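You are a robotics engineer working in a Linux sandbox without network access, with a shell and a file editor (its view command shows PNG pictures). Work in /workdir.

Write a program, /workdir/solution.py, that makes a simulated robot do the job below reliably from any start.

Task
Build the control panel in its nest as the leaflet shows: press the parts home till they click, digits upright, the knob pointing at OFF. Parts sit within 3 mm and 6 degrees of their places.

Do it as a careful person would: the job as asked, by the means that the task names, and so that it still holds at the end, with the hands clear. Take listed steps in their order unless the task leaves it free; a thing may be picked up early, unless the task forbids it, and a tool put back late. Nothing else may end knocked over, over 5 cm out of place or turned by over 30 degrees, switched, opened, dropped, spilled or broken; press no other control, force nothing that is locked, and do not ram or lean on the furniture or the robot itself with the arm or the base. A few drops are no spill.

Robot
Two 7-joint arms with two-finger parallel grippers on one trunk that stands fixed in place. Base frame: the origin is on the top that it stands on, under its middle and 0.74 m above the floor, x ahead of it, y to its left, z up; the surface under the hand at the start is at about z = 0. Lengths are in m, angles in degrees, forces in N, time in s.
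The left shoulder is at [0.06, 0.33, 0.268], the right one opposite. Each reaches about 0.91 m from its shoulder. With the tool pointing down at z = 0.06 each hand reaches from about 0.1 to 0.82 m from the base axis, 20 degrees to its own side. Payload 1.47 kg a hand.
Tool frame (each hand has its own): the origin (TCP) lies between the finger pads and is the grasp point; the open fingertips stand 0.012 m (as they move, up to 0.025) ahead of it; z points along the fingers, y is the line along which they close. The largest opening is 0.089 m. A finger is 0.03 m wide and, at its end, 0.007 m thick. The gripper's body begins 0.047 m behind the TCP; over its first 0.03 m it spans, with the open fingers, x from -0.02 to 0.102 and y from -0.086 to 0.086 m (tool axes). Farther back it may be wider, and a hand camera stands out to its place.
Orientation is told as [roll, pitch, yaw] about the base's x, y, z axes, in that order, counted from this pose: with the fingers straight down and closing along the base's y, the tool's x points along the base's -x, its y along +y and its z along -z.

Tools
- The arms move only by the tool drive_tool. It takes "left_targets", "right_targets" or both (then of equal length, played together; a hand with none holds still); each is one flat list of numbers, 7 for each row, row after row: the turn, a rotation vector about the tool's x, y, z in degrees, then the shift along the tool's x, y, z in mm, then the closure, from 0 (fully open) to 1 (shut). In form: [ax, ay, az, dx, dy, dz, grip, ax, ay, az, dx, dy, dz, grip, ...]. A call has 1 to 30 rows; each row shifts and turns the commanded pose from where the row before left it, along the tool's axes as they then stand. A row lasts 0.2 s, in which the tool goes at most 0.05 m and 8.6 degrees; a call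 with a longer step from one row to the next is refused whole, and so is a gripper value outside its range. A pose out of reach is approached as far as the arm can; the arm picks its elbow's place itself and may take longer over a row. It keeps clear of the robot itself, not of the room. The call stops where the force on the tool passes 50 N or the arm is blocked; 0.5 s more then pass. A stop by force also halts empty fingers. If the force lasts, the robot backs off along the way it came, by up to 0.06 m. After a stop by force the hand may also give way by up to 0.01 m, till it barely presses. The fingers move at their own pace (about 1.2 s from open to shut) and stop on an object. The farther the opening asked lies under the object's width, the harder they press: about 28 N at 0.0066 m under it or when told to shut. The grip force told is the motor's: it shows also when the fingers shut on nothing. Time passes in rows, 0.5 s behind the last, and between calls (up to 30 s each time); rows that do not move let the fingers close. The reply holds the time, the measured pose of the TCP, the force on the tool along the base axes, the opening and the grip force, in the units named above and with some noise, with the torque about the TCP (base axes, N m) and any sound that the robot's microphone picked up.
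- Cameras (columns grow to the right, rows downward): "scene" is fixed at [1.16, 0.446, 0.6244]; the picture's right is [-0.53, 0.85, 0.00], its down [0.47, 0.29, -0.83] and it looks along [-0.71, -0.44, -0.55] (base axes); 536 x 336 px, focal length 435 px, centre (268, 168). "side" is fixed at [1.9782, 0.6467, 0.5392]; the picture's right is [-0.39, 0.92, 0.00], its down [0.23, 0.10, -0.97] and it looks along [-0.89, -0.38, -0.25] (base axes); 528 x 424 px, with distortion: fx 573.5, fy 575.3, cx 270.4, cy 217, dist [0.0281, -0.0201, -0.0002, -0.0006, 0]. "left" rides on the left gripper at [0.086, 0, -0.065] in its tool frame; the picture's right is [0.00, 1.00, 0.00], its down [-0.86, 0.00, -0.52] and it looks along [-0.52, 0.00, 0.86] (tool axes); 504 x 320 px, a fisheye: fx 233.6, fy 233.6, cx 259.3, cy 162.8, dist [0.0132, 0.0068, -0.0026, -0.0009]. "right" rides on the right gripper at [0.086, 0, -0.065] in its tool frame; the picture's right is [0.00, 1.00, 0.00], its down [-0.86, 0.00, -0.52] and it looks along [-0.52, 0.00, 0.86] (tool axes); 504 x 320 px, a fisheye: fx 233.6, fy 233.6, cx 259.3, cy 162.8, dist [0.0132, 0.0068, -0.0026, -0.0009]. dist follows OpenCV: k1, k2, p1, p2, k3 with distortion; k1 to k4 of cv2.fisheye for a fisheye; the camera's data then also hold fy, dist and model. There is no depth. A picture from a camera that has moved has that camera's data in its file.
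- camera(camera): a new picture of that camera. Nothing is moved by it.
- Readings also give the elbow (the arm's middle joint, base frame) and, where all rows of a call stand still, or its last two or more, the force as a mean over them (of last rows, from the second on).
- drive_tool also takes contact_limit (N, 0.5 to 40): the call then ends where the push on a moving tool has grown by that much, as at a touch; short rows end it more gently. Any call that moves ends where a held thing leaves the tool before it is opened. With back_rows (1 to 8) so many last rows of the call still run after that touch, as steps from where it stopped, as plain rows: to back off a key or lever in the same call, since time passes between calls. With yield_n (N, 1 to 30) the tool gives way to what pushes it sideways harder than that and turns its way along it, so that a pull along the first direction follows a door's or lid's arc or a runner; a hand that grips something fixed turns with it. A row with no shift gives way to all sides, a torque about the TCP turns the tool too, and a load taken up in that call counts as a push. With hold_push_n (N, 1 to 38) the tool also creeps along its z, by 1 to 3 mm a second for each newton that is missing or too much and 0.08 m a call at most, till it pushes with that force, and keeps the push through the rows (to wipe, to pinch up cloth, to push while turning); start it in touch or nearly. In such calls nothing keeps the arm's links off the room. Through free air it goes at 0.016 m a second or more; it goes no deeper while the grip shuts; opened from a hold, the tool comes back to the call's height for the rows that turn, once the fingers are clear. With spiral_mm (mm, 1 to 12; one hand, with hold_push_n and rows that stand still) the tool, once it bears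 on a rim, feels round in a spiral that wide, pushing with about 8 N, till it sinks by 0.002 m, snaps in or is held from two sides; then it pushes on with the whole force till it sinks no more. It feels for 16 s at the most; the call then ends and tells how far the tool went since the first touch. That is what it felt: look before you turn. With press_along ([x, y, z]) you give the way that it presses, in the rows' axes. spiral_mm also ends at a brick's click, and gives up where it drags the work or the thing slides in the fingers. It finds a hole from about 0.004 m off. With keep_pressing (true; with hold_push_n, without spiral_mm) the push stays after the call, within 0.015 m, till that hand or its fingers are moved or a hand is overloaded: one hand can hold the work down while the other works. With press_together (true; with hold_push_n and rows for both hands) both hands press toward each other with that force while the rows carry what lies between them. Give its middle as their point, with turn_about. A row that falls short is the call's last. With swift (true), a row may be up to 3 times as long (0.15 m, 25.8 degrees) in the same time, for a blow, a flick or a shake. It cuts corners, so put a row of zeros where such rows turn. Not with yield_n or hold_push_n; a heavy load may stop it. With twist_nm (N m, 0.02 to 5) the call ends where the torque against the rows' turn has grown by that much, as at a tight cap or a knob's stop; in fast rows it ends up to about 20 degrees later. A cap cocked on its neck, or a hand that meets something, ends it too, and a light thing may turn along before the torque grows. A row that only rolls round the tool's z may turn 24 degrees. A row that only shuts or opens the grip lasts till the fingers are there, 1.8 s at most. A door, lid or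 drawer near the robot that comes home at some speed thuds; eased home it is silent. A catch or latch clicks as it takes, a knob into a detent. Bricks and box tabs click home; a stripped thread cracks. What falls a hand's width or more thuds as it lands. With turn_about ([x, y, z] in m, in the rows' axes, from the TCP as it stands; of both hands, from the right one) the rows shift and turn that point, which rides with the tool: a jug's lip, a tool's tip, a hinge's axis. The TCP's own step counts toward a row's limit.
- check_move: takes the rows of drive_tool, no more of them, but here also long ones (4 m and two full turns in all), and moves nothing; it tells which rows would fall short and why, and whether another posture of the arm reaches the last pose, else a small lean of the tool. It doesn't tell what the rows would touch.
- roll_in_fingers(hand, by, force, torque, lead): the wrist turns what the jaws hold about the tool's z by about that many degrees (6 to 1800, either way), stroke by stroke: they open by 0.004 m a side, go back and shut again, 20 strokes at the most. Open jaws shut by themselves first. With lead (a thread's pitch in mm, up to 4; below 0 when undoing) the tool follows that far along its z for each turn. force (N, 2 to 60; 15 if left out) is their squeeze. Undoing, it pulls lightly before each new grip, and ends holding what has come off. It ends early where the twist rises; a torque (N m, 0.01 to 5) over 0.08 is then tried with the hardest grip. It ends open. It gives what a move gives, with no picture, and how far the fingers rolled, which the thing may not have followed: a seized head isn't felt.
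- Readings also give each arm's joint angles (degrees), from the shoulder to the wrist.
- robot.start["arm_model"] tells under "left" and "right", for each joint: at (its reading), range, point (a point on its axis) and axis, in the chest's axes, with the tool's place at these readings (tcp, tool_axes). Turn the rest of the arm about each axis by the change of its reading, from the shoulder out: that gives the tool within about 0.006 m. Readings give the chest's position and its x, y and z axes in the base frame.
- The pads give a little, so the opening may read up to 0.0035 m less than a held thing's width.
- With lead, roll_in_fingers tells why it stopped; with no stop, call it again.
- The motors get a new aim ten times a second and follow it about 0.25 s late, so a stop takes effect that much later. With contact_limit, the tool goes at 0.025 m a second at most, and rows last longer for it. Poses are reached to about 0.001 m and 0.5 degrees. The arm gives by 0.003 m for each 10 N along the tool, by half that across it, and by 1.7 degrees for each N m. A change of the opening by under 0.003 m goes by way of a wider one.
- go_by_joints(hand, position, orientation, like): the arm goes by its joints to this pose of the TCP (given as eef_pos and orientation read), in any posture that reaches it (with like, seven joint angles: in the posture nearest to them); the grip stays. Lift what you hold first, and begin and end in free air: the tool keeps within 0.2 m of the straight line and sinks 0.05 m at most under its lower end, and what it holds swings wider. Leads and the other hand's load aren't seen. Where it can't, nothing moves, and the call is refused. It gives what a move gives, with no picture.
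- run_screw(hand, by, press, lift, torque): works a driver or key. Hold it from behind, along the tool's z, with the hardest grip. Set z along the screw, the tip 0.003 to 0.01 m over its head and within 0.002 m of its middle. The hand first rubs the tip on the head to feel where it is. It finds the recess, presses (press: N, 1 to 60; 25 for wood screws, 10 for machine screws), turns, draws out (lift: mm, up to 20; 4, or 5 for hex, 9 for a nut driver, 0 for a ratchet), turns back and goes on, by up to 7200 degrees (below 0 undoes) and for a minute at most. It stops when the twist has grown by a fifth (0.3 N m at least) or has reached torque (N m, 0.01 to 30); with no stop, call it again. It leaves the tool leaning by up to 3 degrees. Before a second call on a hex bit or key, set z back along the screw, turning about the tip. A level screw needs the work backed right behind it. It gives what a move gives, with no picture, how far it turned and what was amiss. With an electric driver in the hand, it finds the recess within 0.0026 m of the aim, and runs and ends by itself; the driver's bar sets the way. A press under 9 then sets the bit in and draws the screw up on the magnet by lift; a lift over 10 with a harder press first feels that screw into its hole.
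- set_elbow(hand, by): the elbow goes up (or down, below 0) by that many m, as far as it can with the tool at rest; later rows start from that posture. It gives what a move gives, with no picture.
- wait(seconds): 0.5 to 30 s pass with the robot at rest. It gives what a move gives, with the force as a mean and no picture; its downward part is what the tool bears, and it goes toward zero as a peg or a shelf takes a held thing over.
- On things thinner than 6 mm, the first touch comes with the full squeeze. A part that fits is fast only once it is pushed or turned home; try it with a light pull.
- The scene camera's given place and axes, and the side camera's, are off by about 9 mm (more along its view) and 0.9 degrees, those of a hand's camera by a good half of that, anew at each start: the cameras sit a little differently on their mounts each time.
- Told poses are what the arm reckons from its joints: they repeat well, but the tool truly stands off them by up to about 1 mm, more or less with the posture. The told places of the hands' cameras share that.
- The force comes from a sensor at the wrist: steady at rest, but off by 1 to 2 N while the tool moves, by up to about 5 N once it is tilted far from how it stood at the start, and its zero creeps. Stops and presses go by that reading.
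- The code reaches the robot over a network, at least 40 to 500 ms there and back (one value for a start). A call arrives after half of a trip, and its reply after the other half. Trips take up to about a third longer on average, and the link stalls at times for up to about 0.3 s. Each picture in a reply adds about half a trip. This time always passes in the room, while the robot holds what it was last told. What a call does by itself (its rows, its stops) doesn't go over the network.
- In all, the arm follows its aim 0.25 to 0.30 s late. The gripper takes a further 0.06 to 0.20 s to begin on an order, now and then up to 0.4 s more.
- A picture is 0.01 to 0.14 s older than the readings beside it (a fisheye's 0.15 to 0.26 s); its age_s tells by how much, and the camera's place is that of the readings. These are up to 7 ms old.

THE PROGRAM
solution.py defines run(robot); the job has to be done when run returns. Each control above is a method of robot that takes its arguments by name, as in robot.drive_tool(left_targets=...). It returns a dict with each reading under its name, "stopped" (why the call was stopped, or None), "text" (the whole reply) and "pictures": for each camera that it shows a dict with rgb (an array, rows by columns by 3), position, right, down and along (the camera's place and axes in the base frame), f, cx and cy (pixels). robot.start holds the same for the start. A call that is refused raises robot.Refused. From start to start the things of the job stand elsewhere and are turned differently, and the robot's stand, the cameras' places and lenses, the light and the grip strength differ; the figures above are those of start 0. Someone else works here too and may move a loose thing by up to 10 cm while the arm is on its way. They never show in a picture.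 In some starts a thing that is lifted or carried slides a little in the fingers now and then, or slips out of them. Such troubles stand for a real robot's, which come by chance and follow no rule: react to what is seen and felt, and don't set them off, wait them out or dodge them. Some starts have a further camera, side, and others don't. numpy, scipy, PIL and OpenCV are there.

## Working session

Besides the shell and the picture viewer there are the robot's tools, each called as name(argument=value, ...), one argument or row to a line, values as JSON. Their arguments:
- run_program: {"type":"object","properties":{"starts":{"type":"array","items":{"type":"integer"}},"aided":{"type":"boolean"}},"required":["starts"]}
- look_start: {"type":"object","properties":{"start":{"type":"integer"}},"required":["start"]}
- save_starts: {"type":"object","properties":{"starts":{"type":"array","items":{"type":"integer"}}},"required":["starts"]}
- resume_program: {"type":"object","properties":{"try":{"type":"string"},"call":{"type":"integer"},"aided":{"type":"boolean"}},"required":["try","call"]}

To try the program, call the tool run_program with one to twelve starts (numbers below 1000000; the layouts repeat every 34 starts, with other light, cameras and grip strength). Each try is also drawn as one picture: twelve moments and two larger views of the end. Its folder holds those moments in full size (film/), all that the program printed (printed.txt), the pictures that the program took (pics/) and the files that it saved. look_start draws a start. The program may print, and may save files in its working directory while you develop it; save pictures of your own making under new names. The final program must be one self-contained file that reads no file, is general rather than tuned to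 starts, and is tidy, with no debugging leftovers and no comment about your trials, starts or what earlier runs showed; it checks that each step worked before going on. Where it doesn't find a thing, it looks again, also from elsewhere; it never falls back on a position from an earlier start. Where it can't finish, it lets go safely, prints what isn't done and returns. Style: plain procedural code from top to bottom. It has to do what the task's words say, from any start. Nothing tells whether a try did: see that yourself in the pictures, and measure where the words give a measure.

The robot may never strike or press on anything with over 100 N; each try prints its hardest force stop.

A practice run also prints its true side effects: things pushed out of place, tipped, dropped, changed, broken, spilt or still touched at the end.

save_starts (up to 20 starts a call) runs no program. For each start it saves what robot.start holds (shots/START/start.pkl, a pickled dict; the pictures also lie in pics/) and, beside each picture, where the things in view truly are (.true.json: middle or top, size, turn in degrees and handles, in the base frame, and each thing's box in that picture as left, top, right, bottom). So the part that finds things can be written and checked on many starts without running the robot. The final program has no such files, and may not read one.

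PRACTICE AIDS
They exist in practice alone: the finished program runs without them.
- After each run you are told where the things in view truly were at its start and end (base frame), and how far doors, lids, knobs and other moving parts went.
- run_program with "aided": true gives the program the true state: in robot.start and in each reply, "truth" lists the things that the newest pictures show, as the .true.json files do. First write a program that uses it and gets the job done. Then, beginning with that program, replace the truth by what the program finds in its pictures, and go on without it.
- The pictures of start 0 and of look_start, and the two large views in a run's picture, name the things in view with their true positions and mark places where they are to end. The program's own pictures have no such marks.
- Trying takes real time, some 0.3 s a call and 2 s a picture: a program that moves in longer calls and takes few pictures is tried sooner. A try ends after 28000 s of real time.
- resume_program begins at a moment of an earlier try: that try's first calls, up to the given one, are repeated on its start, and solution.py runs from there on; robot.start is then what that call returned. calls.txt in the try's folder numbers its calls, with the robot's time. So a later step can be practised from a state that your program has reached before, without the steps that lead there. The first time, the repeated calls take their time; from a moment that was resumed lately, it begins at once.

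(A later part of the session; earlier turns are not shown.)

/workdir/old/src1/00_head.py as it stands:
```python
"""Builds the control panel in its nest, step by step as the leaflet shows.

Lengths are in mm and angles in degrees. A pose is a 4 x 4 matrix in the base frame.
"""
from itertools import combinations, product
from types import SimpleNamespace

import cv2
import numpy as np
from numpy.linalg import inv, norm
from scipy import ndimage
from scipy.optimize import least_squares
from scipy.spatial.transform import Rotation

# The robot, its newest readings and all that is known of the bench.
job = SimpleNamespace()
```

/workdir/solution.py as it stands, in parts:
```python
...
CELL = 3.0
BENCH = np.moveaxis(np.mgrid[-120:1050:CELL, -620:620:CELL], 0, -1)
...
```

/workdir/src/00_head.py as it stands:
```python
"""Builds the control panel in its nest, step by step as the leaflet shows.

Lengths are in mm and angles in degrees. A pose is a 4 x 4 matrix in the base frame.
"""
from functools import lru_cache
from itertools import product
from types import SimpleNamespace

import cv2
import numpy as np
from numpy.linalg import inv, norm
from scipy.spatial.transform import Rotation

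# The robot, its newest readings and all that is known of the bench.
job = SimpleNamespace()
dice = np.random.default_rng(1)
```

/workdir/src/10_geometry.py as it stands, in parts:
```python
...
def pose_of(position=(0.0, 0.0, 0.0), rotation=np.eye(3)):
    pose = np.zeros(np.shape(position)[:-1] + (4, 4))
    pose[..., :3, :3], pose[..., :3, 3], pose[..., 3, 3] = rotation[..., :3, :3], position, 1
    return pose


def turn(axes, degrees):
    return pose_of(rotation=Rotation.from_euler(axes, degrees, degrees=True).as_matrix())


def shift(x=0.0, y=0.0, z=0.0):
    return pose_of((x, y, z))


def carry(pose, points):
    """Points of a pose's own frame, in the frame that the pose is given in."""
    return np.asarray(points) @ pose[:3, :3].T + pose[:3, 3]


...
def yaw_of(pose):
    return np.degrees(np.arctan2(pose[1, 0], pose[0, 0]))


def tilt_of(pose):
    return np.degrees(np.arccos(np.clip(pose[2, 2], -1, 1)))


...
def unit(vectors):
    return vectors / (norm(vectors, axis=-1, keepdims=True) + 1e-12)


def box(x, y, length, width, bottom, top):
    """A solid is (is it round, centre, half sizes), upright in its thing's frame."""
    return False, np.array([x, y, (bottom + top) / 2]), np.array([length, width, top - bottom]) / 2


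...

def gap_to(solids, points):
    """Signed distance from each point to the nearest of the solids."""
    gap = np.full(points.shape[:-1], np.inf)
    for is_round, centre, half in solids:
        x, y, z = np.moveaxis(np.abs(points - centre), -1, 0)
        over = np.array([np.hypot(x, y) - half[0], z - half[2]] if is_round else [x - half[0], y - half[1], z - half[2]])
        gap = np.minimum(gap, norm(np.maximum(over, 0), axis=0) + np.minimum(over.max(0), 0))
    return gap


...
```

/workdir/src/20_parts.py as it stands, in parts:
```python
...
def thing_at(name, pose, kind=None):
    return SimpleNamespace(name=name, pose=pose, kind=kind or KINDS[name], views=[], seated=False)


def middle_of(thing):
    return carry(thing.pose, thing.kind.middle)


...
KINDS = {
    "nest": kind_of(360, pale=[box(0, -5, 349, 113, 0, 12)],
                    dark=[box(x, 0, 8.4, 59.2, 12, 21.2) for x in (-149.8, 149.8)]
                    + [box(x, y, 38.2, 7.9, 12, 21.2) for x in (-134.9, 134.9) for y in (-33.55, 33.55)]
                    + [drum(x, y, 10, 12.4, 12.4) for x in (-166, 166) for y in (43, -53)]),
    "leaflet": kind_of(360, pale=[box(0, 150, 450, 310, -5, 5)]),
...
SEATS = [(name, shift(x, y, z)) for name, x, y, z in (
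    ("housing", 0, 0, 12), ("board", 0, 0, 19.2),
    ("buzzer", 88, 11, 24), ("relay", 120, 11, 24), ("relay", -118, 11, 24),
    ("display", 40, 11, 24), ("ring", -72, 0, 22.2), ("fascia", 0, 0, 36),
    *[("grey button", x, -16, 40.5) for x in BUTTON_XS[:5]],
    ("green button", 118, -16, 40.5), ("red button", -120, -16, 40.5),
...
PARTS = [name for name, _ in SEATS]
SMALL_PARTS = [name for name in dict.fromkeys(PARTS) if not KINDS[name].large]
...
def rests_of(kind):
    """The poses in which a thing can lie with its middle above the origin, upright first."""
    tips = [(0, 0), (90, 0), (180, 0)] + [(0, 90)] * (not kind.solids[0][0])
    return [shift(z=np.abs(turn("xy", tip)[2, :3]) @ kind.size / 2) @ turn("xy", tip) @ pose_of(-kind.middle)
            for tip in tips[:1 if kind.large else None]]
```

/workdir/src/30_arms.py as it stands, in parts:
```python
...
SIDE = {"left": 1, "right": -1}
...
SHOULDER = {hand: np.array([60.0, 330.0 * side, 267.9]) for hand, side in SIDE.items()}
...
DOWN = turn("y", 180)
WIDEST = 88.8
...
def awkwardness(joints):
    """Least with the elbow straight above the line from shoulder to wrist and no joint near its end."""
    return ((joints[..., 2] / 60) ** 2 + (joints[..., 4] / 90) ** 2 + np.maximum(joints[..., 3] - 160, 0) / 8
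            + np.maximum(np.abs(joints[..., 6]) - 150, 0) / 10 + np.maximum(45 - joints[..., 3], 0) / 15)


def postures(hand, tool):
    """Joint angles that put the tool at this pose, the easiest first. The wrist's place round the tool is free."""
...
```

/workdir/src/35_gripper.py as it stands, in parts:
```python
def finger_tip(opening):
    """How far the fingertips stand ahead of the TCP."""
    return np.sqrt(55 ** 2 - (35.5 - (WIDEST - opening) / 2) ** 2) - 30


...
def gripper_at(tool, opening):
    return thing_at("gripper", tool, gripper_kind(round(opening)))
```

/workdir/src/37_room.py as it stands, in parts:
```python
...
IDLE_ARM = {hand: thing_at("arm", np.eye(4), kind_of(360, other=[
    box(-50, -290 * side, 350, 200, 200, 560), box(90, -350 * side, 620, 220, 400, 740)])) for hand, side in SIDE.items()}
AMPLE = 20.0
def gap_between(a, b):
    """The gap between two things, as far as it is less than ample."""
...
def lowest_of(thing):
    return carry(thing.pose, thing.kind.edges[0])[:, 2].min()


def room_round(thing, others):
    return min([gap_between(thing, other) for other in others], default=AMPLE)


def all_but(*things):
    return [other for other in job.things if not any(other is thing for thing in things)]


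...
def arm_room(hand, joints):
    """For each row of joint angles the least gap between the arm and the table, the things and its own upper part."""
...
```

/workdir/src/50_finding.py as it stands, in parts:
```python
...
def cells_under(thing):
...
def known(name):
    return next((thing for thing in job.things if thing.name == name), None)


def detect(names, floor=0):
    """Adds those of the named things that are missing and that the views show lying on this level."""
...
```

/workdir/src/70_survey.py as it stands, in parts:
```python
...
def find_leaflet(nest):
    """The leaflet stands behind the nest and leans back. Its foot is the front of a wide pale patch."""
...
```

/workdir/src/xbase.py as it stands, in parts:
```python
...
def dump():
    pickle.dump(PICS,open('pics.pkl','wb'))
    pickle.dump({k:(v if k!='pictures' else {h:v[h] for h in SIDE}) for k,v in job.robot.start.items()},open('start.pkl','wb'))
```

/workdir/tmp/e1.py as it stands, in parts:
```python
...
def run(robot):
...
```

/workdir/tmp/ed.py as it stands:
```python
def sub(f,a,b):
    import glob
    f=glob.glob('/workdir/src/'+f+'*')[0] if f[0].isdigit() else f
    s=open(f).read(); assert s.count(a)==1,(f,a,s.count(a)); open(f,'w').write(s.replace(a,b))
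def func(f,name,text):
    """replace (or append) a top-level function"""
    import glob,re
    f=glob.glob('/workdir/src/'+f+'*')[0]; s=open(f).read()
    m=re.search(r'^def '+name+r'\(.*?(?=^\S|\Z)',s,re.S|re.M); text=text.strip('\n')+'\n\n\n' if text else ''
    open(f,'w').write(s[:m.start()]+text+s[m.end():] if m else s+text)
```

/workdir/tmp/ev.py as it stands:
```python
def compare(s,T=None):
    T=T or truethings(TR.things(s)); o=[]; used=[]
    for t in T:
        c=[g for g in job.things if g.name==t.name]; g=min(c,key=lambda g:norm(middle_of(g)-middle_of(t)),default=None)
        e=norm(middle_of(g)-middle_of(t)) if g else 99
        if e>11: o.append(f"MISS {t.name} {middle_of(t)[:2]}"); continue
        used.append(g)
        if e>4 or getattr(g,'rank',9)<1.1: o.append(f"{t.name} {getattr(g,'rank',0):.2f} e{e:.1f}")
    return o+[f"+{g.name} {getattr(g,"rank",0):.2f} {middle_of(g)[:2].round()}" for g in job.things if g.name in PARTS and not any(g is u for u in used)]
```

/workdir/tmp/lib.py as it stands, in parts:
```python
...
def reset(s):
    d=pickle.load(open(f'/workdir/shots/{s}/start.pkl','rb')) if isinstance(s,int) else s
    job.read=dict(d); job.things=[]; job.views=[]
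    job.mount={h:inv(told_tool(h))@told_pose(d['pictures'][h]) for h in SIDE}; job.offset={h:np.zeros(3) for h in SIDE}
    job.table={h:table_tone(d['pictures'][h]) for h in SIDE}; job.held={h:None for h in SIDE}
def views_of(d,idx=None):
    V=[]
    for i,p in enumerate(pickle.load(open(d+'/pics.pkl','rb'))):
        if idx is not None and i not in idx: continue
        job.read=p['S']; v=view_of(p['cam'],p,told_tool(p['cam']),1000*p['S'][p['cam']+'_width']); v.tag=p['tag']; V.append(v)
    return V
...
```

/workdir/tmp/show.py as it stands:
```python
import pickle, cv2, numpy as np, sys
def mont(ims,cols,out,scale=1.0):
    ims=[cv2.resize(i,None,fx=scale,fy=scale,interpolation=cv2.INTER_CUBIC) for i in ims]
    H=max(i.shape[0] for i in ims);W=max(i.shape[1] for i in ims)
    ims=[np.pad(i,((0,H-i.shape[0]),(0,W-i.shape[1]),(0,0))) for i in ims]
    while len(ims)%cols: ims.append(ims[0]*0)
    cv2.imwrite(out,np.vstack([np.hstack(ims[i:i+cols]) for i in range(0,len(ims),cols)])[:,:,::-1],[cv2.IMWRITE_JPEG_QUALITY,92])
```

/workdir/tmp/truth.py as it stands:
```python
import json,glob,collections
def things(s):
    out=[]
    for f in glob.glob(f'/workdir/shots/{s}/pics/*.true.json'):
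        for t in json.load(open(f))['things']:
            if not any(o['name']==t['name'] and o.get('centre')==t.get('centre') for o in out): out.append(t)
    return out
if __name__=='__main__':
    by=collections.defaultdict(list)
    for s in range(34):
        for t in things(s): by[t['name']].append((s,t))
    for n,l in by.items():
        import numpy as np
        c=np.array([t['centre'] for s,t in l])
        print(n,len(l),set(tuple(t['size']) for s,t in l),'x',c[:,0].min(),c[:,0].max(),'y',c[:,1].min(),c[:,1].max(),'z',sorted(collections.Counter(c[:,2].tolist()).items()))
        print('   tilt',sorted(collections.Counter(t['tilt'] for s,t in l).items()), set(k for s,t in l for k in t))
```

```bash
cd /workdir && cat > src/75_grips.py <<'EOF'
# ------------------------------------------------------------------ planning how to hold a part

HOVER = 65.0
UP = np.array([0.0, 0.0, 1.0])
# How a part is held while it is put in: the tool's turn (0 closes along y), the fingertips' place, the width there.
FITTING_GRIPS = {
    "housing": (0, (0, 0, 12), 58), "board": (90, (-17.5, 6, 8), 22), "buzzer": (90, (0, -4, 9), 14),
    "relay": (90, (0, -4, 10), 16), "display": (90, (0, -4, 11), 44), "ring": (90, (0, 0, 15), 42),
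    "fascia": (0, (0, 0, 6.3), 58), "grey button": (0, (0, 0, 10), 14), "green button": (0, (0, 0, 10), 15),
    "red button": (0, (0, 0, 10), 14), "window": (90, (0, 2, 5.5), 50), "knob": (0, (0, 0, 8), 35)}
HANDLES = {"board": box(-17.5, 8, 22, 20, 3, 20.5)}
PAD = np.array(list(product(range(-15, 16), [0], range(-15, 1))))


def grip_at(tips, width, cost, **more):
    """A grip is the tool's pose in the part's frame."""
    return SimpleNamespace(tool=tips @ shift(z=-finger_tip(width)), width=width, cost=cost, **more)


def fitting_grips(part):
    yaw, place, width = FITTING_GRIPS[part.name]
    return [grip_at(shift(x) @ pose_of(place) @ turn("z", yaw + more) @ DOWN, width, abs(x) / 12)
            for x in ((0, -12, 12, -24, 24) if width == 58 else (0,))
            for more in range(0, 360, 30 if part.name == "knob" else 180)]


def bite_of(kind, tips, width):
    """How far inside their rims the pads touch a part."""
    touch = np.all([gap_to(kind.solids, carry(tips, PAD + (0, y, 0))) < 0.05 for y in (-width / 2, width / 2)], 0)
    return (np.minimum(15 - np.abs(PAD[:, 0]), -PAD[:, 2]) * touch).max()


def moving_grips(part):
    """Grips for laying a part elsewhere, each with the pose it is laid in. A tipped part is turned toward upright."""
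    kind, axis, tipped = part.kind, np.abs(part.pose[2, :3]).argmax(), round(tilt_of(part.pose) / 90)
    _, centre, half = HANDLES.get(part.name, (False, kind.middle, kind.size / 2))
    up, side = np.eye(3)[axis] * np.sign(part.pose[2, axis]), np.eye(3)[axis - 1]
    foot = pose_of(centre - half[axis] * up, np.c_[np.cross(side, up), side, up])
    spins = [foot @ turn("z", spin) @ inv(foot) for spin in range(0, 90, 15 if kind.solids[0][0] and axis == 2 else 90)]
    grips = []
    for yaw, tilt, offset, height in product(range(0, 360, 90), range(-60, 61, 15), range(-12, 13, 2 if tipped else 4),
                                             (1.3, 3, 6, 10)):
        width, leaning = 2 * half[axis - 1 - yaw // 90 % 2], turn("yz", (tilt, yaw))
        rise = height + 15 * abs(leaning[2, 0]) - offset * leaning[2, 0]
        tips = foot @ shift(z=rise) @ leaning @ shift(offset) @ DOWN
        if width > 70 or (bite := bite_of(kind, tips, width)) < 4:
            continue
        for flip in ((0,), (0, 90, -90), (0, 60, -60, 75, -75))[tipped]:
            laid = turn("y", tilt + flip) @ DOWN @ inv(tips)
            under = lowest_of(thing_at(part.name, laid))
            drop = max(under + 1 + 15 * abs(np.sin(np.radians(tilt + flip))), 0) * bool(flip)
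            if abs(tilt + flip) <= 60 and drop < 9 and not (abs(flip) == 90 and tilt_of(laid) > 1):
                laid = shift(*-carry(laid, kind.middle)[:2], drop - under) @ laid
                cost = abs(tilt) / 15 + abs(offset) / 8 + 20 / bite + 2 / height + drop / 2 + 30 * (tipped and not flip)
                grips += [grip_at(spin @ tips, width, cost, laid=laid @ inv(spin)) for spin in spins]
    return grips


def access(hand, part, pose, grip):
    """How a hand comes at a part in this pose with this grip and what that costs, or None if it can't."""
    tool, others = pose @ grip.tool, all_but(part) + [IDLE_ARM[hand]]
    way = unit(UP - tool[2, 1] * tool[:3, 1] - 0.5 * tool[:3, 2])
    path = [shift(*distance * way) @ tool for distance in (0, 10, 28, HOVER)]
    if not len(low := postures(hand, tool)[:6]) or lowest_of(gripper_at(tool, grip.width)) < 0.8:
        return None
    tight = min(room_round(gripper_at(step, grip.width), others) for step in path[:2])
    if tight < 0.8 or not len(high := postures(hand, path[-1])):
        return None
    high = high[np.abs(high - low[:, None]).max(2).argmin(1)]
    rooms = np.minimum(arm_room(hand, low), arm_room(hand, high))
    costs = np.maximum(awkwardness(low), awkwardness(high)) / 2 + np.maximum(25 - rooms, 0) / 5
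    costs[(rooms < 5) | (np.abs(high - low).max(1) > 40)] = np.inf
    if costs.min() == np.inf:
        return None
    room, opening = -np.inf, WIDEST
    for play in (8, 5, 3, 1.5):
        if room < play:
            gap = min(room_round(gripper_at(step, grip.width + 2 * play), others) for step in path)
            room, opening = max((room, opening), (min(gap, tight, play), grip.width + 2 * play))
    if room < 0.8:
        return None
    return SimpleNamespace(hand=hand, grip=grip, pose=pose, way=way, opening=opening, joints=high[costs.argmin()],
                           cost=costs.min() + 8 / room - 1)


def cheapest_first(part, options):
    """Yields the accesses for options (cost, hand, pose, grip) by their whole cost, working out as few as it can."""
    queue = sorted((option[0], index, None) for index, option in enumerate(options))
    while queue:
        cost, index, found = heappop(queue)
        _, hand, pose, grip = options[index]
        if found:
            yield found
        elif found := access(hand, part, pose, grip):
            heappush(queue, (cost + found.cost, index, found))


def plan_to_fit(part, seat):
    """The accesses for taking a part and for putting it straight into its seat, or None."""
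    plans = []
    for hand, grip in product(SIDE, fitting_grips(part) * int(tilt_of(part.pose) < 40)):
        if put := access(hand, part, seat, grip):
            takes = [access(hand, part, part.pose @ turn("z", spin), grip) for spin in range(0, 360, part.kind.period or 20)]
            plans += [(grip.cost + take.cost + put.cost, take, put) for take in takes if take and take.cost < 8]
    return min(plans, key=lambda plan: plan[0])[1:] if plans else None


def free_spots(part):
    """Costs and poses of bare places that both hands reach with ease, not far from where a part lies."""
    taken = np.any([cells_under(thing) for thing in all_but(part)], 0)
    room = CELL * cv2.distanceTransform(np.uint8(~taken), cv2.DIST_L2, 5)
    cost = 150 / np.clip(room, 1, 120) + norm(BENCH - part.pose[:2, 3], axis=-1) / 300
    for shoulder in SHOULDER.values():
        cost += np.maximum(np.abs(norm(BENCH - shoulder[:2], axis=-1) - 470) - 150, 0) / 60
    spots = []
    while len(spots) < 16:
        cell = np.unravel_index(cost.argmin(), cost.shape)
        spots.append((cost[cell] + dice.uniform(), shift(*BENCH[cell])))
        cost[norm(BENCH - BENCH[cell], axis=-1) < 50] = np.inf
    return [(cost, spot @ turn("z", yaw)) for cost, spot in spots for yaw in range(0, 360, 20)]


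def plan_to_move(part):
    """The accesses for taking a part and for laying it on a free spot, or None."""
    spots = free_spots(part)
    options = [(grip.cost, hand, part.pose, grip) for grip in moving_grips(part) for hand in SIDE]
    for take in islice(cheapest_first(part, options), 12):
        goals = [(cost, thing_at(part.name, spot @ take.grip.laid)) for cost, spot in spots]
        puts = [(cost + goal.pose[0, 2], take.hand, goal.pose, take.grip)
                for cost, goal in goals if room_round(goal, all_but(part)) > 12]
        if put := next(cheapest_first(part, puts), None):
            return take, put
    return None


EOF
sed -i 's/^from itertools import product/from heapq import heappop, heappush\nfrom itertools import islice, product/' src/00_head.py
cat > tmp/t4.py <<'EOF'
# planner dry run on the surveyed layouts
exec(open('tmp/lib.py').read()); exec(open('tmp/ev.py').read())
def load(d):
  s=int(d.split('start')[1]); reset(s); f=f'tmp/all{s}.pkl'
  if os.path.exists(f): job.mount,job.offset,job.things=pickle.load(open(f,'rb'))
  else:
    V=job.views=views_of(d); job.mount,job.offset,job.things=pickle.load(open(f'tmp/big{s}.pkl','rb'))
    job.things=[t for t in job.things if t.name not in('leaflet','rack')]
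    for t in job.things: t.kind=KINDS[t.name]
    job.things+=[find_leaflet(known('nest').pose)]; detect(['rack']); detect(SMALL_PARTS)
    for t in job.things: t.views=[]
    pickle.dump((job.mount,job.offset,job.things),open(f,'wb'))
  for t in job.things:
    t.kind=KINDS[t.name]
    if 'button' not in t.name and tilt_of(t.pose)>80: t.pose=shift(*middle_of(t)[:2])@turn('z',yaw_of(t.pose))
  return s
def one(d):
  s=load(d); N=known('nest').pose; o=[]
  for name,seat in SEATS:
    for k in range(5):
      t0=time.time()
      C=[t for t in job.things if t.name==name and not t.seated]
      if not C: o.append('?'+name); break
      p=C[0]; B=[t for t in all_but(p) if t.name in PARTS and not t.seated and gap_between(t,thing_at(name,N@seat))<8]
      pl=not B and plan_to_fit(p,N@seat)
      if pl: p.pose=N@seat; p.seated=True; o.append(f"{name[:4]}:{pl[0].cost:.0f}+{pl[1].cost:.0f}"+f"({time.time()-t0:.0f}s)"*(time.time()-t0>3)); break
      if B: p=B[0]
      pl=plan_to_move(p)
      if not pl: o.append(f'STUCK {p.name} ({time.time()-t0:.0f}s)'); job.things=all_but(p); continue
      o.append(f"[{p.name[:4]} {tilt_of(p.pose):.0f}>{tilt_of(pl[1].pose):.0f} t{180-tilt_of(pl[0].pose@pl[0].grip.tool):.0f} {pl[0].cost:.0f}+{pl[1].cost:.0f} {time.time()-t0:.0f}s]"); p.pose=pl[1].pose
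      if 95<tilt_of(p.pose)<150: p.pose=shift(*middle_of(p)[:2])@turn('z',90+np.degrees(np.arctan2(p.pose[1,2],p.pose[0,2])))@rests_of(p.kind)[1]
  print(s,*o,flush=True)
if __name__=='__main__':
  from multiprocessing import Pool
  R=Pool(2).map(one,sorted(glob.glob('runs/01[78]_*')),1)
EOF
timeout 570 python tmp/t4.py
```

```text
22 hous:0+0 boar:0+1 buzz:0+1 [rela 0>0 t15 0+0 1s] [rela 0>0 t0 0+0 1s] [rela 0>0 t0 0+0 1s] [rela 0>0 t0 0+0 1s] [rela 0>0 t0 0+0 1s] rela:0+4 [disp 0>0 t15 0+0 1s] disp:0+1 [ring 0>0 t45 0+0 3s] ring:0+1 [fasc 1>0 t1 1+0 1s] [fasc 0>0 t0 0+0 1s] [fasc 0>0 t0 0+0 1s] [fasc 0>0 t0 0+0 1s] [fasc 0>0 t0 0+0 1s] grey:0+0 grey:0+0 grey:0+0 [grey 0>0 t15 1+0 11s] [grey 0>0 t15 0+0 3s] [grey 0>0 t15 0+0 3s] [grey 0>0 t15 0+0 3s] [grey 0>0 t15 0+0 3s] [grey 0>0 t15 0+0 3s] grey:1+0 gree:0+0 red :0+0 wind:0+0 knob:0+0
8 hous:0+0 boar:0+1 buzz:0+1 [rela 0>0 t0 0+0 1s] [rela 0>0 t0 0+0 1s] [rela 0>0 t0 0+0 1s] [rela 0>0 t0 0+0 1s] [rela 0>0 t0 0+0 1s] rela:0+4 [disp 0>0 t15 0+0 1s] disp:0+1 ring:0+1 [fasc 15>0 t15 2+0 1s] [fasc 0>0 t0 0+0 1s] [fasc 0>0 t0 0+0 1s] [fasc 0>0 t0 0+0 1s] [fasc 0>0 t0 0+0 1s] grey:0+0 [grey 0>0 t15 1+0 42s] grey:0+0 grey:0+0 grey:0+0 [grey 0>0 t30 1+0 23s] grey:0+0 gree:0+0 red :0+0 wind:0+0 knob:0+0
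9 [boar 0>0 t0 0+0 1s] hous:0+0 boar:0+1 [buzz 0>0 t30 0+0 1s] buzz:0+1 [rela 0>0 t15 0+0 1s] [rela 0>0 t0 0+0 1s] [rela 0>0 t0 0+0 1s] [rela 0>0 t0 0+0 1s] [rela 0>0 t0 0+0 1s] rela:0+4 disp:0+1 [ring 0>0 t15 0+0 1s] ring:0+1 [fasc 4>0 t4 1+0 1s] [fasc 0>0 t0 0+0 1s] [fasc 0>0 t0 0+0 1s] [fasc 0>0 t0 0+0 1s] [fasc 0>0 t0 0+0 1s] grey:0+0 grey:0+0 grey:0+0 [grey 0>0 t15 1+0 36s] grey:0+0 grey:1+0 gree:0+0 [red  0>0 t0 0+0 16s] red :0+0 wind:0+0 knob:2+0
10 [boar 0>0 t0 0+0 2s] hous:0+0 boar:0+1 buzz:0+1 [rela 0>0 t0 0+0 1s] [rela 0>0 t0 0+0 1s] [rela 0>0 t0 0+0 1s] [rela 0>0 t0 0+0 1s] [rela 0>0 t0 0+0 1s] rela:0+4 disp:0+1 ring:0+1 [fasc 1>0 t1 0+0 1s] [fasc 0>0 t0 0+0 1s] [fasc 0>0 t0 0+0 1s] [fasc 0>0 t0 0+0 1s] [fasc 0>0 t0 0+0 1s] grey:0+0 [grey 0>0 t15 1+0 36s] grey:0+0 grey:0+0 grey:3+0 grey:1+0 [gree 90>0 t30 0+0 1s] gree:1+0 red :0+0 wind:0+0 knob:0+0
16 [hous 1>0 t15 6+1 4s] hous:0+0 boar:1+1 buzz:0+1 [rela 0>0 t15 2+0 3s] [rela 0>0 t0 0+0 1s] [rela 0>0 t0 0+0 1s] [rela 0>0 t0 0+0 1s] [rela 0>0 t0 0+0 1s] rela:0+4 disp:0+1 ring:0+1 [fasc 0>0 t0 0+0 1s] [fasc 0>0 t0 0+0 1s] [fasc 0>0 t0 0+0 1s] [fasc 0>0 t0 0+0 1s] [fasc 0>0 t0 0+0 1s] grey:0+0 grey:0+0 grey:0+0 grey:0+0 grey:0+0 gree:0+0 red :0+0 [wind 0>0 t15 0+0 2s] wind:0+0 knob:0+0
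24 [boar 13>0 t13 0+1 2s] hous:0+0 boar:1+1 [buzz 0>0 t15 0+0 1s] buzz:0+1 [rela 0>0 t15 0+0 1s] [rela 0>0 t0 0+0 1s] [rela 0>0 t0 0+0 1s] [rela 0>0 t0 0+0 1s] [rela 0>0 t0 0+0 1s] rela:0+4 disp:0+1 [ring 0>0 t15 0+0 1s] ring:0+1 STUCK fascia (0s) ?fascia grey:0+0 grey:0+0 grey:0+0 [grey 180>120 t0 0+0 1s] [grey 90>0 t30 0+0 1s] grey:0+0 grey:0+0 [gree 0>0 t15 1+0 10s] [gree 0>0 t15 0+0 3s] [gree 0>0 t15 0+0 3s] [gree 0>0 t15 0+0 3s] gree:0+0 red :2+0 wind:0+0 knob:0+0
21 hous:0+0 boar:1+1 [buzz 0>0 t15 0+0 1s] buzz:0+1 [rela 0>0 t0 0+0 1s] [rela 0>0 t0 0+0 1s] [rela 0>0 t0 0+0 1s] [rela 0>0 t0 0+0 1s] [rela 0>0 t0 0+0 1s] rela:0+4 disp:0+1 ring:0+1 [fasc 4>0 t4 0+0 1s] [fasc 0>0 t0 0+0 1s] [fasc 0>0 t0 0+0 1s] [fasc 0>0 t0 0+0 1s] [fasc 0>0 t0 0+0 1s] [grey 0>0 t15 1+0 36s] grey:0+0 grey:3+0 [grey 180>120 t0 0+0 1s] [grey 90>0 t30 0+0 1s] grey:0+0 grey:2+0 [grey 0>0 t15 0+0 4s] grey:0+0 [gree 90>90 t0 2+0 3s] [gree 90>0 t60 0+0 1s] [gree 0>0 t15 0+0 3s] [gree 0>0 t15 0+0 3s] [gree 0>0 t15 0+0 3s] red :0+0 [wind 0>0 t30 1+0 5s] [wind 0>0 t30 0+0 2s] [wind 0>0 t30 0+0 2s] [wind 0>0 t30 0+0 2s] [wind 0>0 t30 0+0 2s] [knob 0>0 t0 1+0 4s] knob:0+0
28 [boar 0>0 t0 0+0 2s] hous:0+0 boar:0+1 buzz:0+1 [rela 0>0 t0 0+0 1s] [rela 0>0 t0 0+0 1s] [rela 0>0 t0 0+0 1s] [rela 0>0 t0 0+0 1s] [rela 0>0 t0 0+0 1s] rela:0+4 [disp 0>0 t15 0+0 1s] disp:0+1 [ring 0>0 t15 0+0 1s] ring:0+1 [fasc 4>0 t4 0+0 1s] [fasc 0>0 t0 0+0 1s] [fasc 0>0 t0 0+0 1s] [fasc 0>0 t0 0+0 1s] [fasc 0>0 t0 0+0 1s] grey:0+0 grey:0+0 grey:0+0 grey:0+0 grey:0+0 gree:0+0 red :0+0 [wind 0>0 t15 1+0 2s] wind:0+0 knob:0+0
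26 hous:1+0 boar:0+1 buzz:0+1 [rela 0>0 t15 1+0 4s] [rela 0>0 t0 0+0 1s] [rela 0>0 t0 0+0 1s] [rela 0>0 t0 0+0 1s] [rela 0>0 t0 0+0 1s] rela:0+5 [disp 0>0 t15 1+0 3s] [disp 0>0 t15 0+0 1s] [disp 0>0 t15 0+0 1s] [disp 0>0 t15 0+0 1s] disp:0+1 [ring 0>0 t30 0+0 4s] ring:1+1 [fasc 10>0 t10 0+0 1s] [fasc 0>0 t0 0+0 1s] [fasc 0>0 t0 0+0 1s] [fasc 0>0 t0 0+0 1s] [fasc 0>0 t0 0+0 1s] grey:0+0 grey:2+0 [grey 0>0 t15 1+0 13s] [grey 0>0 t15 0+0 3s] grey:1+0 [grey 0>0 t15 1+0 5s] grey:0+0 [grey 0>0 t15 2+0 22s] [grey 0>0 t15 0+0 3s] grey:0+0 STUCK green button (2s) ?green button red :0+1 [wind 0>0 t15 1+0 3s] wind:0+0 knob:0+0
33 hous:0+0 boar:0+1 [buzz 0>0 t15 1+0 25s] buzz:0+1 [rela 0>0 t0 0+0 1s] [rela 0>0 t0 0+0 1s] [rela 0>0 t0 0+0 1s] [rela 0>0 t0 0+0 1s] [rela 0>0 t0 0+0 1s] rela:0+4 disp:0+1 [ring 0>0 t30 0+0 2s] ring:0+1 [fasc 13>0 t13 2+0 1s] [fasc 0>0 t0 0+0 1s] [fasc 0>0 t0 0+0 1s] [fasc 0>0 t0 0+0 1s] [fasc 0>0 t0 0+0 1s] [grey 0>0 t0 2+0 25s] grey:0+0 grey:0+0 [grey 0>0 t15 1+0 35s] grey:0+0 [grey 0>0 t0 0+0 16s] grey:0+0 grey:2+0 [gree 0>0 t15 1+0 10s] gree:0+0 red :2+0 wind:0+0 knob:0+0
```

```bash
cd /workdir && cat > tmp/p.py <<'EOF'
exec(open('tmp/ed.py').read())
sub('75','"relay": (90, (0, -4, 10), 16)','"relay": (90, (0, -4, 12), 16)')
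sub('75','(0, 0, 6.3)','(0, 0, 7)')
func('75','fitting_grips','')
sub('75','def moving_grips','''def fitting_grips(part):
    """The grips for putting a part in: either way round, and a little to the side."""
    yaw, place, width = FITTING_GRIPS[part.name]
    grips = []
    for aside, more in product((0, -1, 1, -2, 2), range(0, 360, 30 if part.name == "knob" else 180)):
        tips = pose_of(place) @ turn("z", yaw + more) @ shift(aside * (12 if width == 58 else 4.5)) @ DOWN
        if bite_of(part.kind, tips, width) >= 4:
            grips.append(grip_at(tips, width, abs(aside)))
    return grips


def moving_grips''')
func('75','plan_to_fit','''
def plan_to_fit(part, seat):
    """The accesses for taking a part and for putting it straight into its seat, or None."""
    puts = [access(hand, part, seat, grip) for hand in SIDE for grip in fitting_grips(part) if tilt_of(part.pose) < 40]
    options = [(put.cost + put.grip.cost, put.hand, part.pose @ turn("z", spin), put.grip)
               for put in puts if put for spin in range(0, 360, part.kind.period or 15)]
    take = next(cheapest_first(part, options), None)
    return take and (take, access(take.hand, part, seat, take.grip))
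''')
EOF
python tmp/p.py; cat > tmp/t5.py <<'EOF'
__name__='x'
exec(open('tmp/t4.py').read())
import cProfile,pstats
cProfile.run("one('runs/018_start33')",'/tmp/prof'); pstats.Stats('/tmp/prof').sort_stats('cumtime').print_stats(16)
EOF
python tmp/t5.py | cut -c1-600 | grep -v '^$'
```

```text
33 hous:0+0 boar:0+1 buzz:5+4 rela:0+6 rela:0+4 disp:0+1 [ring 0>0 t30 0+0 3s] ring:0+1 fasc:2+7 grey:1+2(7s) grey:0+2 [grey 0>0 t15 1+0 64s] grey:0+2 grey:0+2(10s) grey:2+2(8s) [gree 0>0 t15 1+0 18s] gree:0+2 red :2+2(8s) wind:0+4 knob:0+0(5s)
Wed Dec 23 16:30:08 2026    /tmp/prof
         141569566 function calls (141321205 primitive calls) in 137.449 seconds
   Ordered by: cumulative time
   List reduced from 206 to 16 due to restriction <16>
   ncalls  tottime  percall  cumtime  percall filename:lineno(function)
        1    0.000    0.000  137.449  137.449 {built-in method builtins.exec}
        1    0.000    0.000  137.449  137.449 <string>:1(<module>)
        1    0.012    0.012  137.449  137.449 <string>:17(one)
    11431    0.458    0.000  135.264    0.012 /workdir/src/75_grips.py:63(access)
    28394    0.284    0.000  113.019    0.004 /workdir/src/37_room.py:37(room_round)
   737535   16.075    0.000  112.687    0.000 /workdir/src/37_room.py:21(gap_between)
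263135/14774    0.134    0.000  112.648    0.008 {built-in method builtins.min}
       49    0.048    0.001  111.793    2.281 /workdir/src/75_grips.py:90(cheapest_first)
    22551    0.031    0.000   74.384    0.003 /workdir/src/75_grips.py:70(<genexpr>)
        3    0.011    0.004   73.332   24.444 /workdir/src/75_grips.py:126(plan_to_move)
   353303   28.085    0.000   66.827    0.000 /workdir/src/10_geometry.py:61(gap_to)
       20    0.013    0.001   64.009    3.200 /workdir/src/75_grips.py:102(plan_to_fit)
       24    0.000    0.000   41.397    1.725 {built-in method builtins.next}
    15620    0.027    0.000   38.238    0.002 /workdir/src/75_grips.py:82(<genexpr>)
```

```bash
cd /workdir && cat > tmp/p.py <<'EOF'
exec(open('tmp/ed.py').read())
func('10','gap_to','''
def gap_to(solids, points):
    """Signed distance from each point to the nearest of the solids."""
    is_round, centre, half = (np.array(values).T[..., None] for values in zip(*solids))
    x, y, z = np.abs(points.reshape(-1, 3).T[:, None] - centre)
    over = np.array([np.where(is_round, np.sqrt(x * x + y * y), x), np.where(is_round, 0, y), z]) - half
    return (np.sqrt((np.maximum(over, 0) ** 2).sum(0)) + np.minimum(over.max(0), 0)).min(0).reshape(points.shape[:-1])
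''')
func('37','gap_between','''
def gap_between(a, b, gap=AMPLE):
    """The gap between two things, as far as it is less than the given one."""
    into = inv(b.pose) @ a.pose
    pairs = (a.kind, b.kind, into), (b.kind, a.kind, inv(into))
    if all((np.abs(carry(pose, one.middle) - other.middle) < (np.abs(pose[:3, :3]) @ one.size + other.size) / 2 + gap).all()
           for one, other, pose in pairs):
        for one, other, pose in pairs:
            points = carry(pose, np.vstack([one.edges[0], one.solids[0][1]]))
            points = points[(np.abs(points - other.middle) < other.size / 2 + gap).all(1)]
            gap = gap_to(other.solids, points).min(initial=gap)
    return gap
''')
func('37','room_round','''
def room_round(thing, others, gap=AMPLE):
    for other in others:
        gap = gap_between(thing, other, gap)
    return gap
''')
sub('75','gripper_at(step, grip.width), others)','gripper_at(step, grip.width), others, 8)')
sub('75','grip.width + 2 * play), others) for step in path)','grip.width + 2 * play), others, play) for step in path)')
sub('75','min(gap, tight, play)','min(gap, tight)')
sub('75','cost=costs.min() + 8 / room - 1','cost=costs.min() + 6 / room - 0.75')
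EOF
python tmp/p.py; timeout 570 python tmp/t4.py
```

```text
22 hous:0+0 boar:0+0 buzz:0+1 [rela 0>0 t15 0+0 1s] rela:0+4 [rela 0>0 t45 0+0 1s] rela:0+3 [disp 0>0 t15 0+0 1s] disp:0+1 [ring 0>0 t45 0+0 3s] ring:0+1 fasc:1+5 grey:0+2 grey:0+2 grey:0+2 [grey 0>0 t15 1+0 7s] [grey 0>0 t15 0+0 3s] [grey 0>0 t15 0+0 3s] grey:1+2 ?grey button gree:0+2 red :0+2 wind:0+3 knob:0+0
8 hous:0+0 boar:0+0 buzz:0+1 rela:0+4 [rela 0>0 t45 0+0 1s] rela:0+3 [disp 0>0 t15 0+0 1s] disp:0+1 ring:0+1 fasc:1+5 grey:0+2 [grey 0>0 t15 1+0 20s] grey:0+2 grey:0+2 grey:0+2 [grey 0>0 t30 1+0 12s] grey:0+2 gree:0+2 red :0+2 wind:0+3 knob:0+0
9 [boar 0>0 t0 0+0 1s] hous:0+0 boar:0+0 [buzz 0>0 t30 0+0 1s] buzz:0+1 [rela 0>0 t15 0+0 1s] rela:0+4 rela:0+3 disp:0+1 [ring 0>0 t15 0+0 1s] ring:0+1 fasc:1+5 grey:0+2 grey:0+2 grey:0+2 grey:2+2 grey:1+2 gree:0+2 red :0+2(3s) wind:0+3 knob:2+0
10 [boar 0>0 t0 0+0 1s] hous:0+0 boar:0+0 buzz:0+1 rela:0+4 [rela 0>0 t30 0+0 1s] rela:0+3 disp:0+1 ring:0+1 fasc:0+5 grey:0+2 grey:4+2 grey:0+2 grey:3+2 grey:1+2 [gree 90>0 t30 0+0 1s] gree:0+2 red :0+2 wind:0+3 knob:0+0
16 [hous 1>0 t15 4+0 3s] hous:3+0 boar:1+0 buzz:0+1 [rela 0>0 t15 2+0 3s] rela:1+4 [rela 0>0 t30 0+0 2s] [rela 0>0 t15 0+0 1s] rela:1+3 disp:0+1 ring:0+1 fasc:0+5 grey:0+2 grey:0+2 grey:0+2 grey:0+2 grey:0+2 gree:0+2 red :0+2 wind:6+3 knob:0+0
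24 [boar 13>0 t13 0+0 1s] hous:0+0 boar:1+0 [buzz 0>0 t15 0+0 1s] buzz:0+1 [rela 0>0 t15 0+0 1s] rela:0+4 rela:0+3 disp:0+1 [ring 0>0 t15 0+0 1s] ring:0+1 fasc:1+5 grey:0+2 grey:0+2 grey:0+2 [grey 180>120 t0 0+0 1s] [grey 90>0 t30 0+0 1s] grey:0+2 grey:0+2 [gree 0>0 t15 1+0 6s] gree:0+2 red :2+2 wind:0+3 knob:0+0
21 hous:0+0 boar:1+0 [buzz 0>0 t15 0+0 1s] buzz:0+1 rela:0+4 rela:0+3 disp:0+1 ring:0+1 fasc:0+5 grey:6+2 grey:1+2 [grey 180>120 t0 0+0 1s] [grey 90>0 t60 1+0 1s] grey:0+2 grey:2+2 grey:2+2 [gree 90>90 t0 2+0 2s] [gree 90>0 t60 0+0 1s] [gree 0>0 t30 0+0 7s] [gree 0>0 t15 0+0 3s] gree:0+2 red :0+2 [wind 0>0 t30 1+0 2s] wind:0+3 knob:2+0
28 [boar 0>0 t0 0+0 1s] hous:0+0 boar:0+0 buzz:0+1 rela:0+4 [rela 0>0 t15 0+0 1s] rela:0+3 [disp 0>0 t15 0+0 1s] disp:0+1 [ring 0>0 t15 0+0 1s] ring:0+1 fasc:0+5 grey:0+2 grey:0+2 grey:0+2 grey:0+2 grey:0+2 gree:0+2 red :0+2 [wind 0>0 t15 1+0 2s] wind:0+3 knob:0+0
26 hous:1+0 boar:0+1 buzz:0+1 [rela 0>0 t15 1+0 2s] rela:1+4 [rela 0>0 t15 0+0 2s] [rela 0>0 t15 0+0 1s] [rela 0>0 t15 0+0 1s] [rela 0>0 t15 0+0 1s] [rela 0>0 t15 0+0 1s] [disp 0>0 t15 1+0 2s] disp:0+1 [ring 0>0 t30 0+0 3s] ring:1+1 fasc:0+5 grey:0+2 grey:2+2 [grey 0>0 t15 1+0 7s] grey:0+2 [grey 0>0 t15 1+0 4s] grey:0+2 [grey 0>0 t15 1+0 11s] grey:2+2 STUCK green button (1s) ?green button red :0+3 [wind 0>0 t15 1+0 2s] wind:0+3 knob:0+0
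33 hous:0+0 boar:0+0 buzz:4+3 rela:0+4 rela:0+3 disp:0+1 [ring 0>0 t30 0+0 2s] ring:0+1 fasc:2+5 grey:1+2 grey:0+2 [grey 0>0 t15 1+0 17s] grey:0+2 grey:0+2 grey:2+2 [gree 0>0 t15 1+0 7s] gree:0+2 red :2+2 wind:0+3 knob:0+0
```

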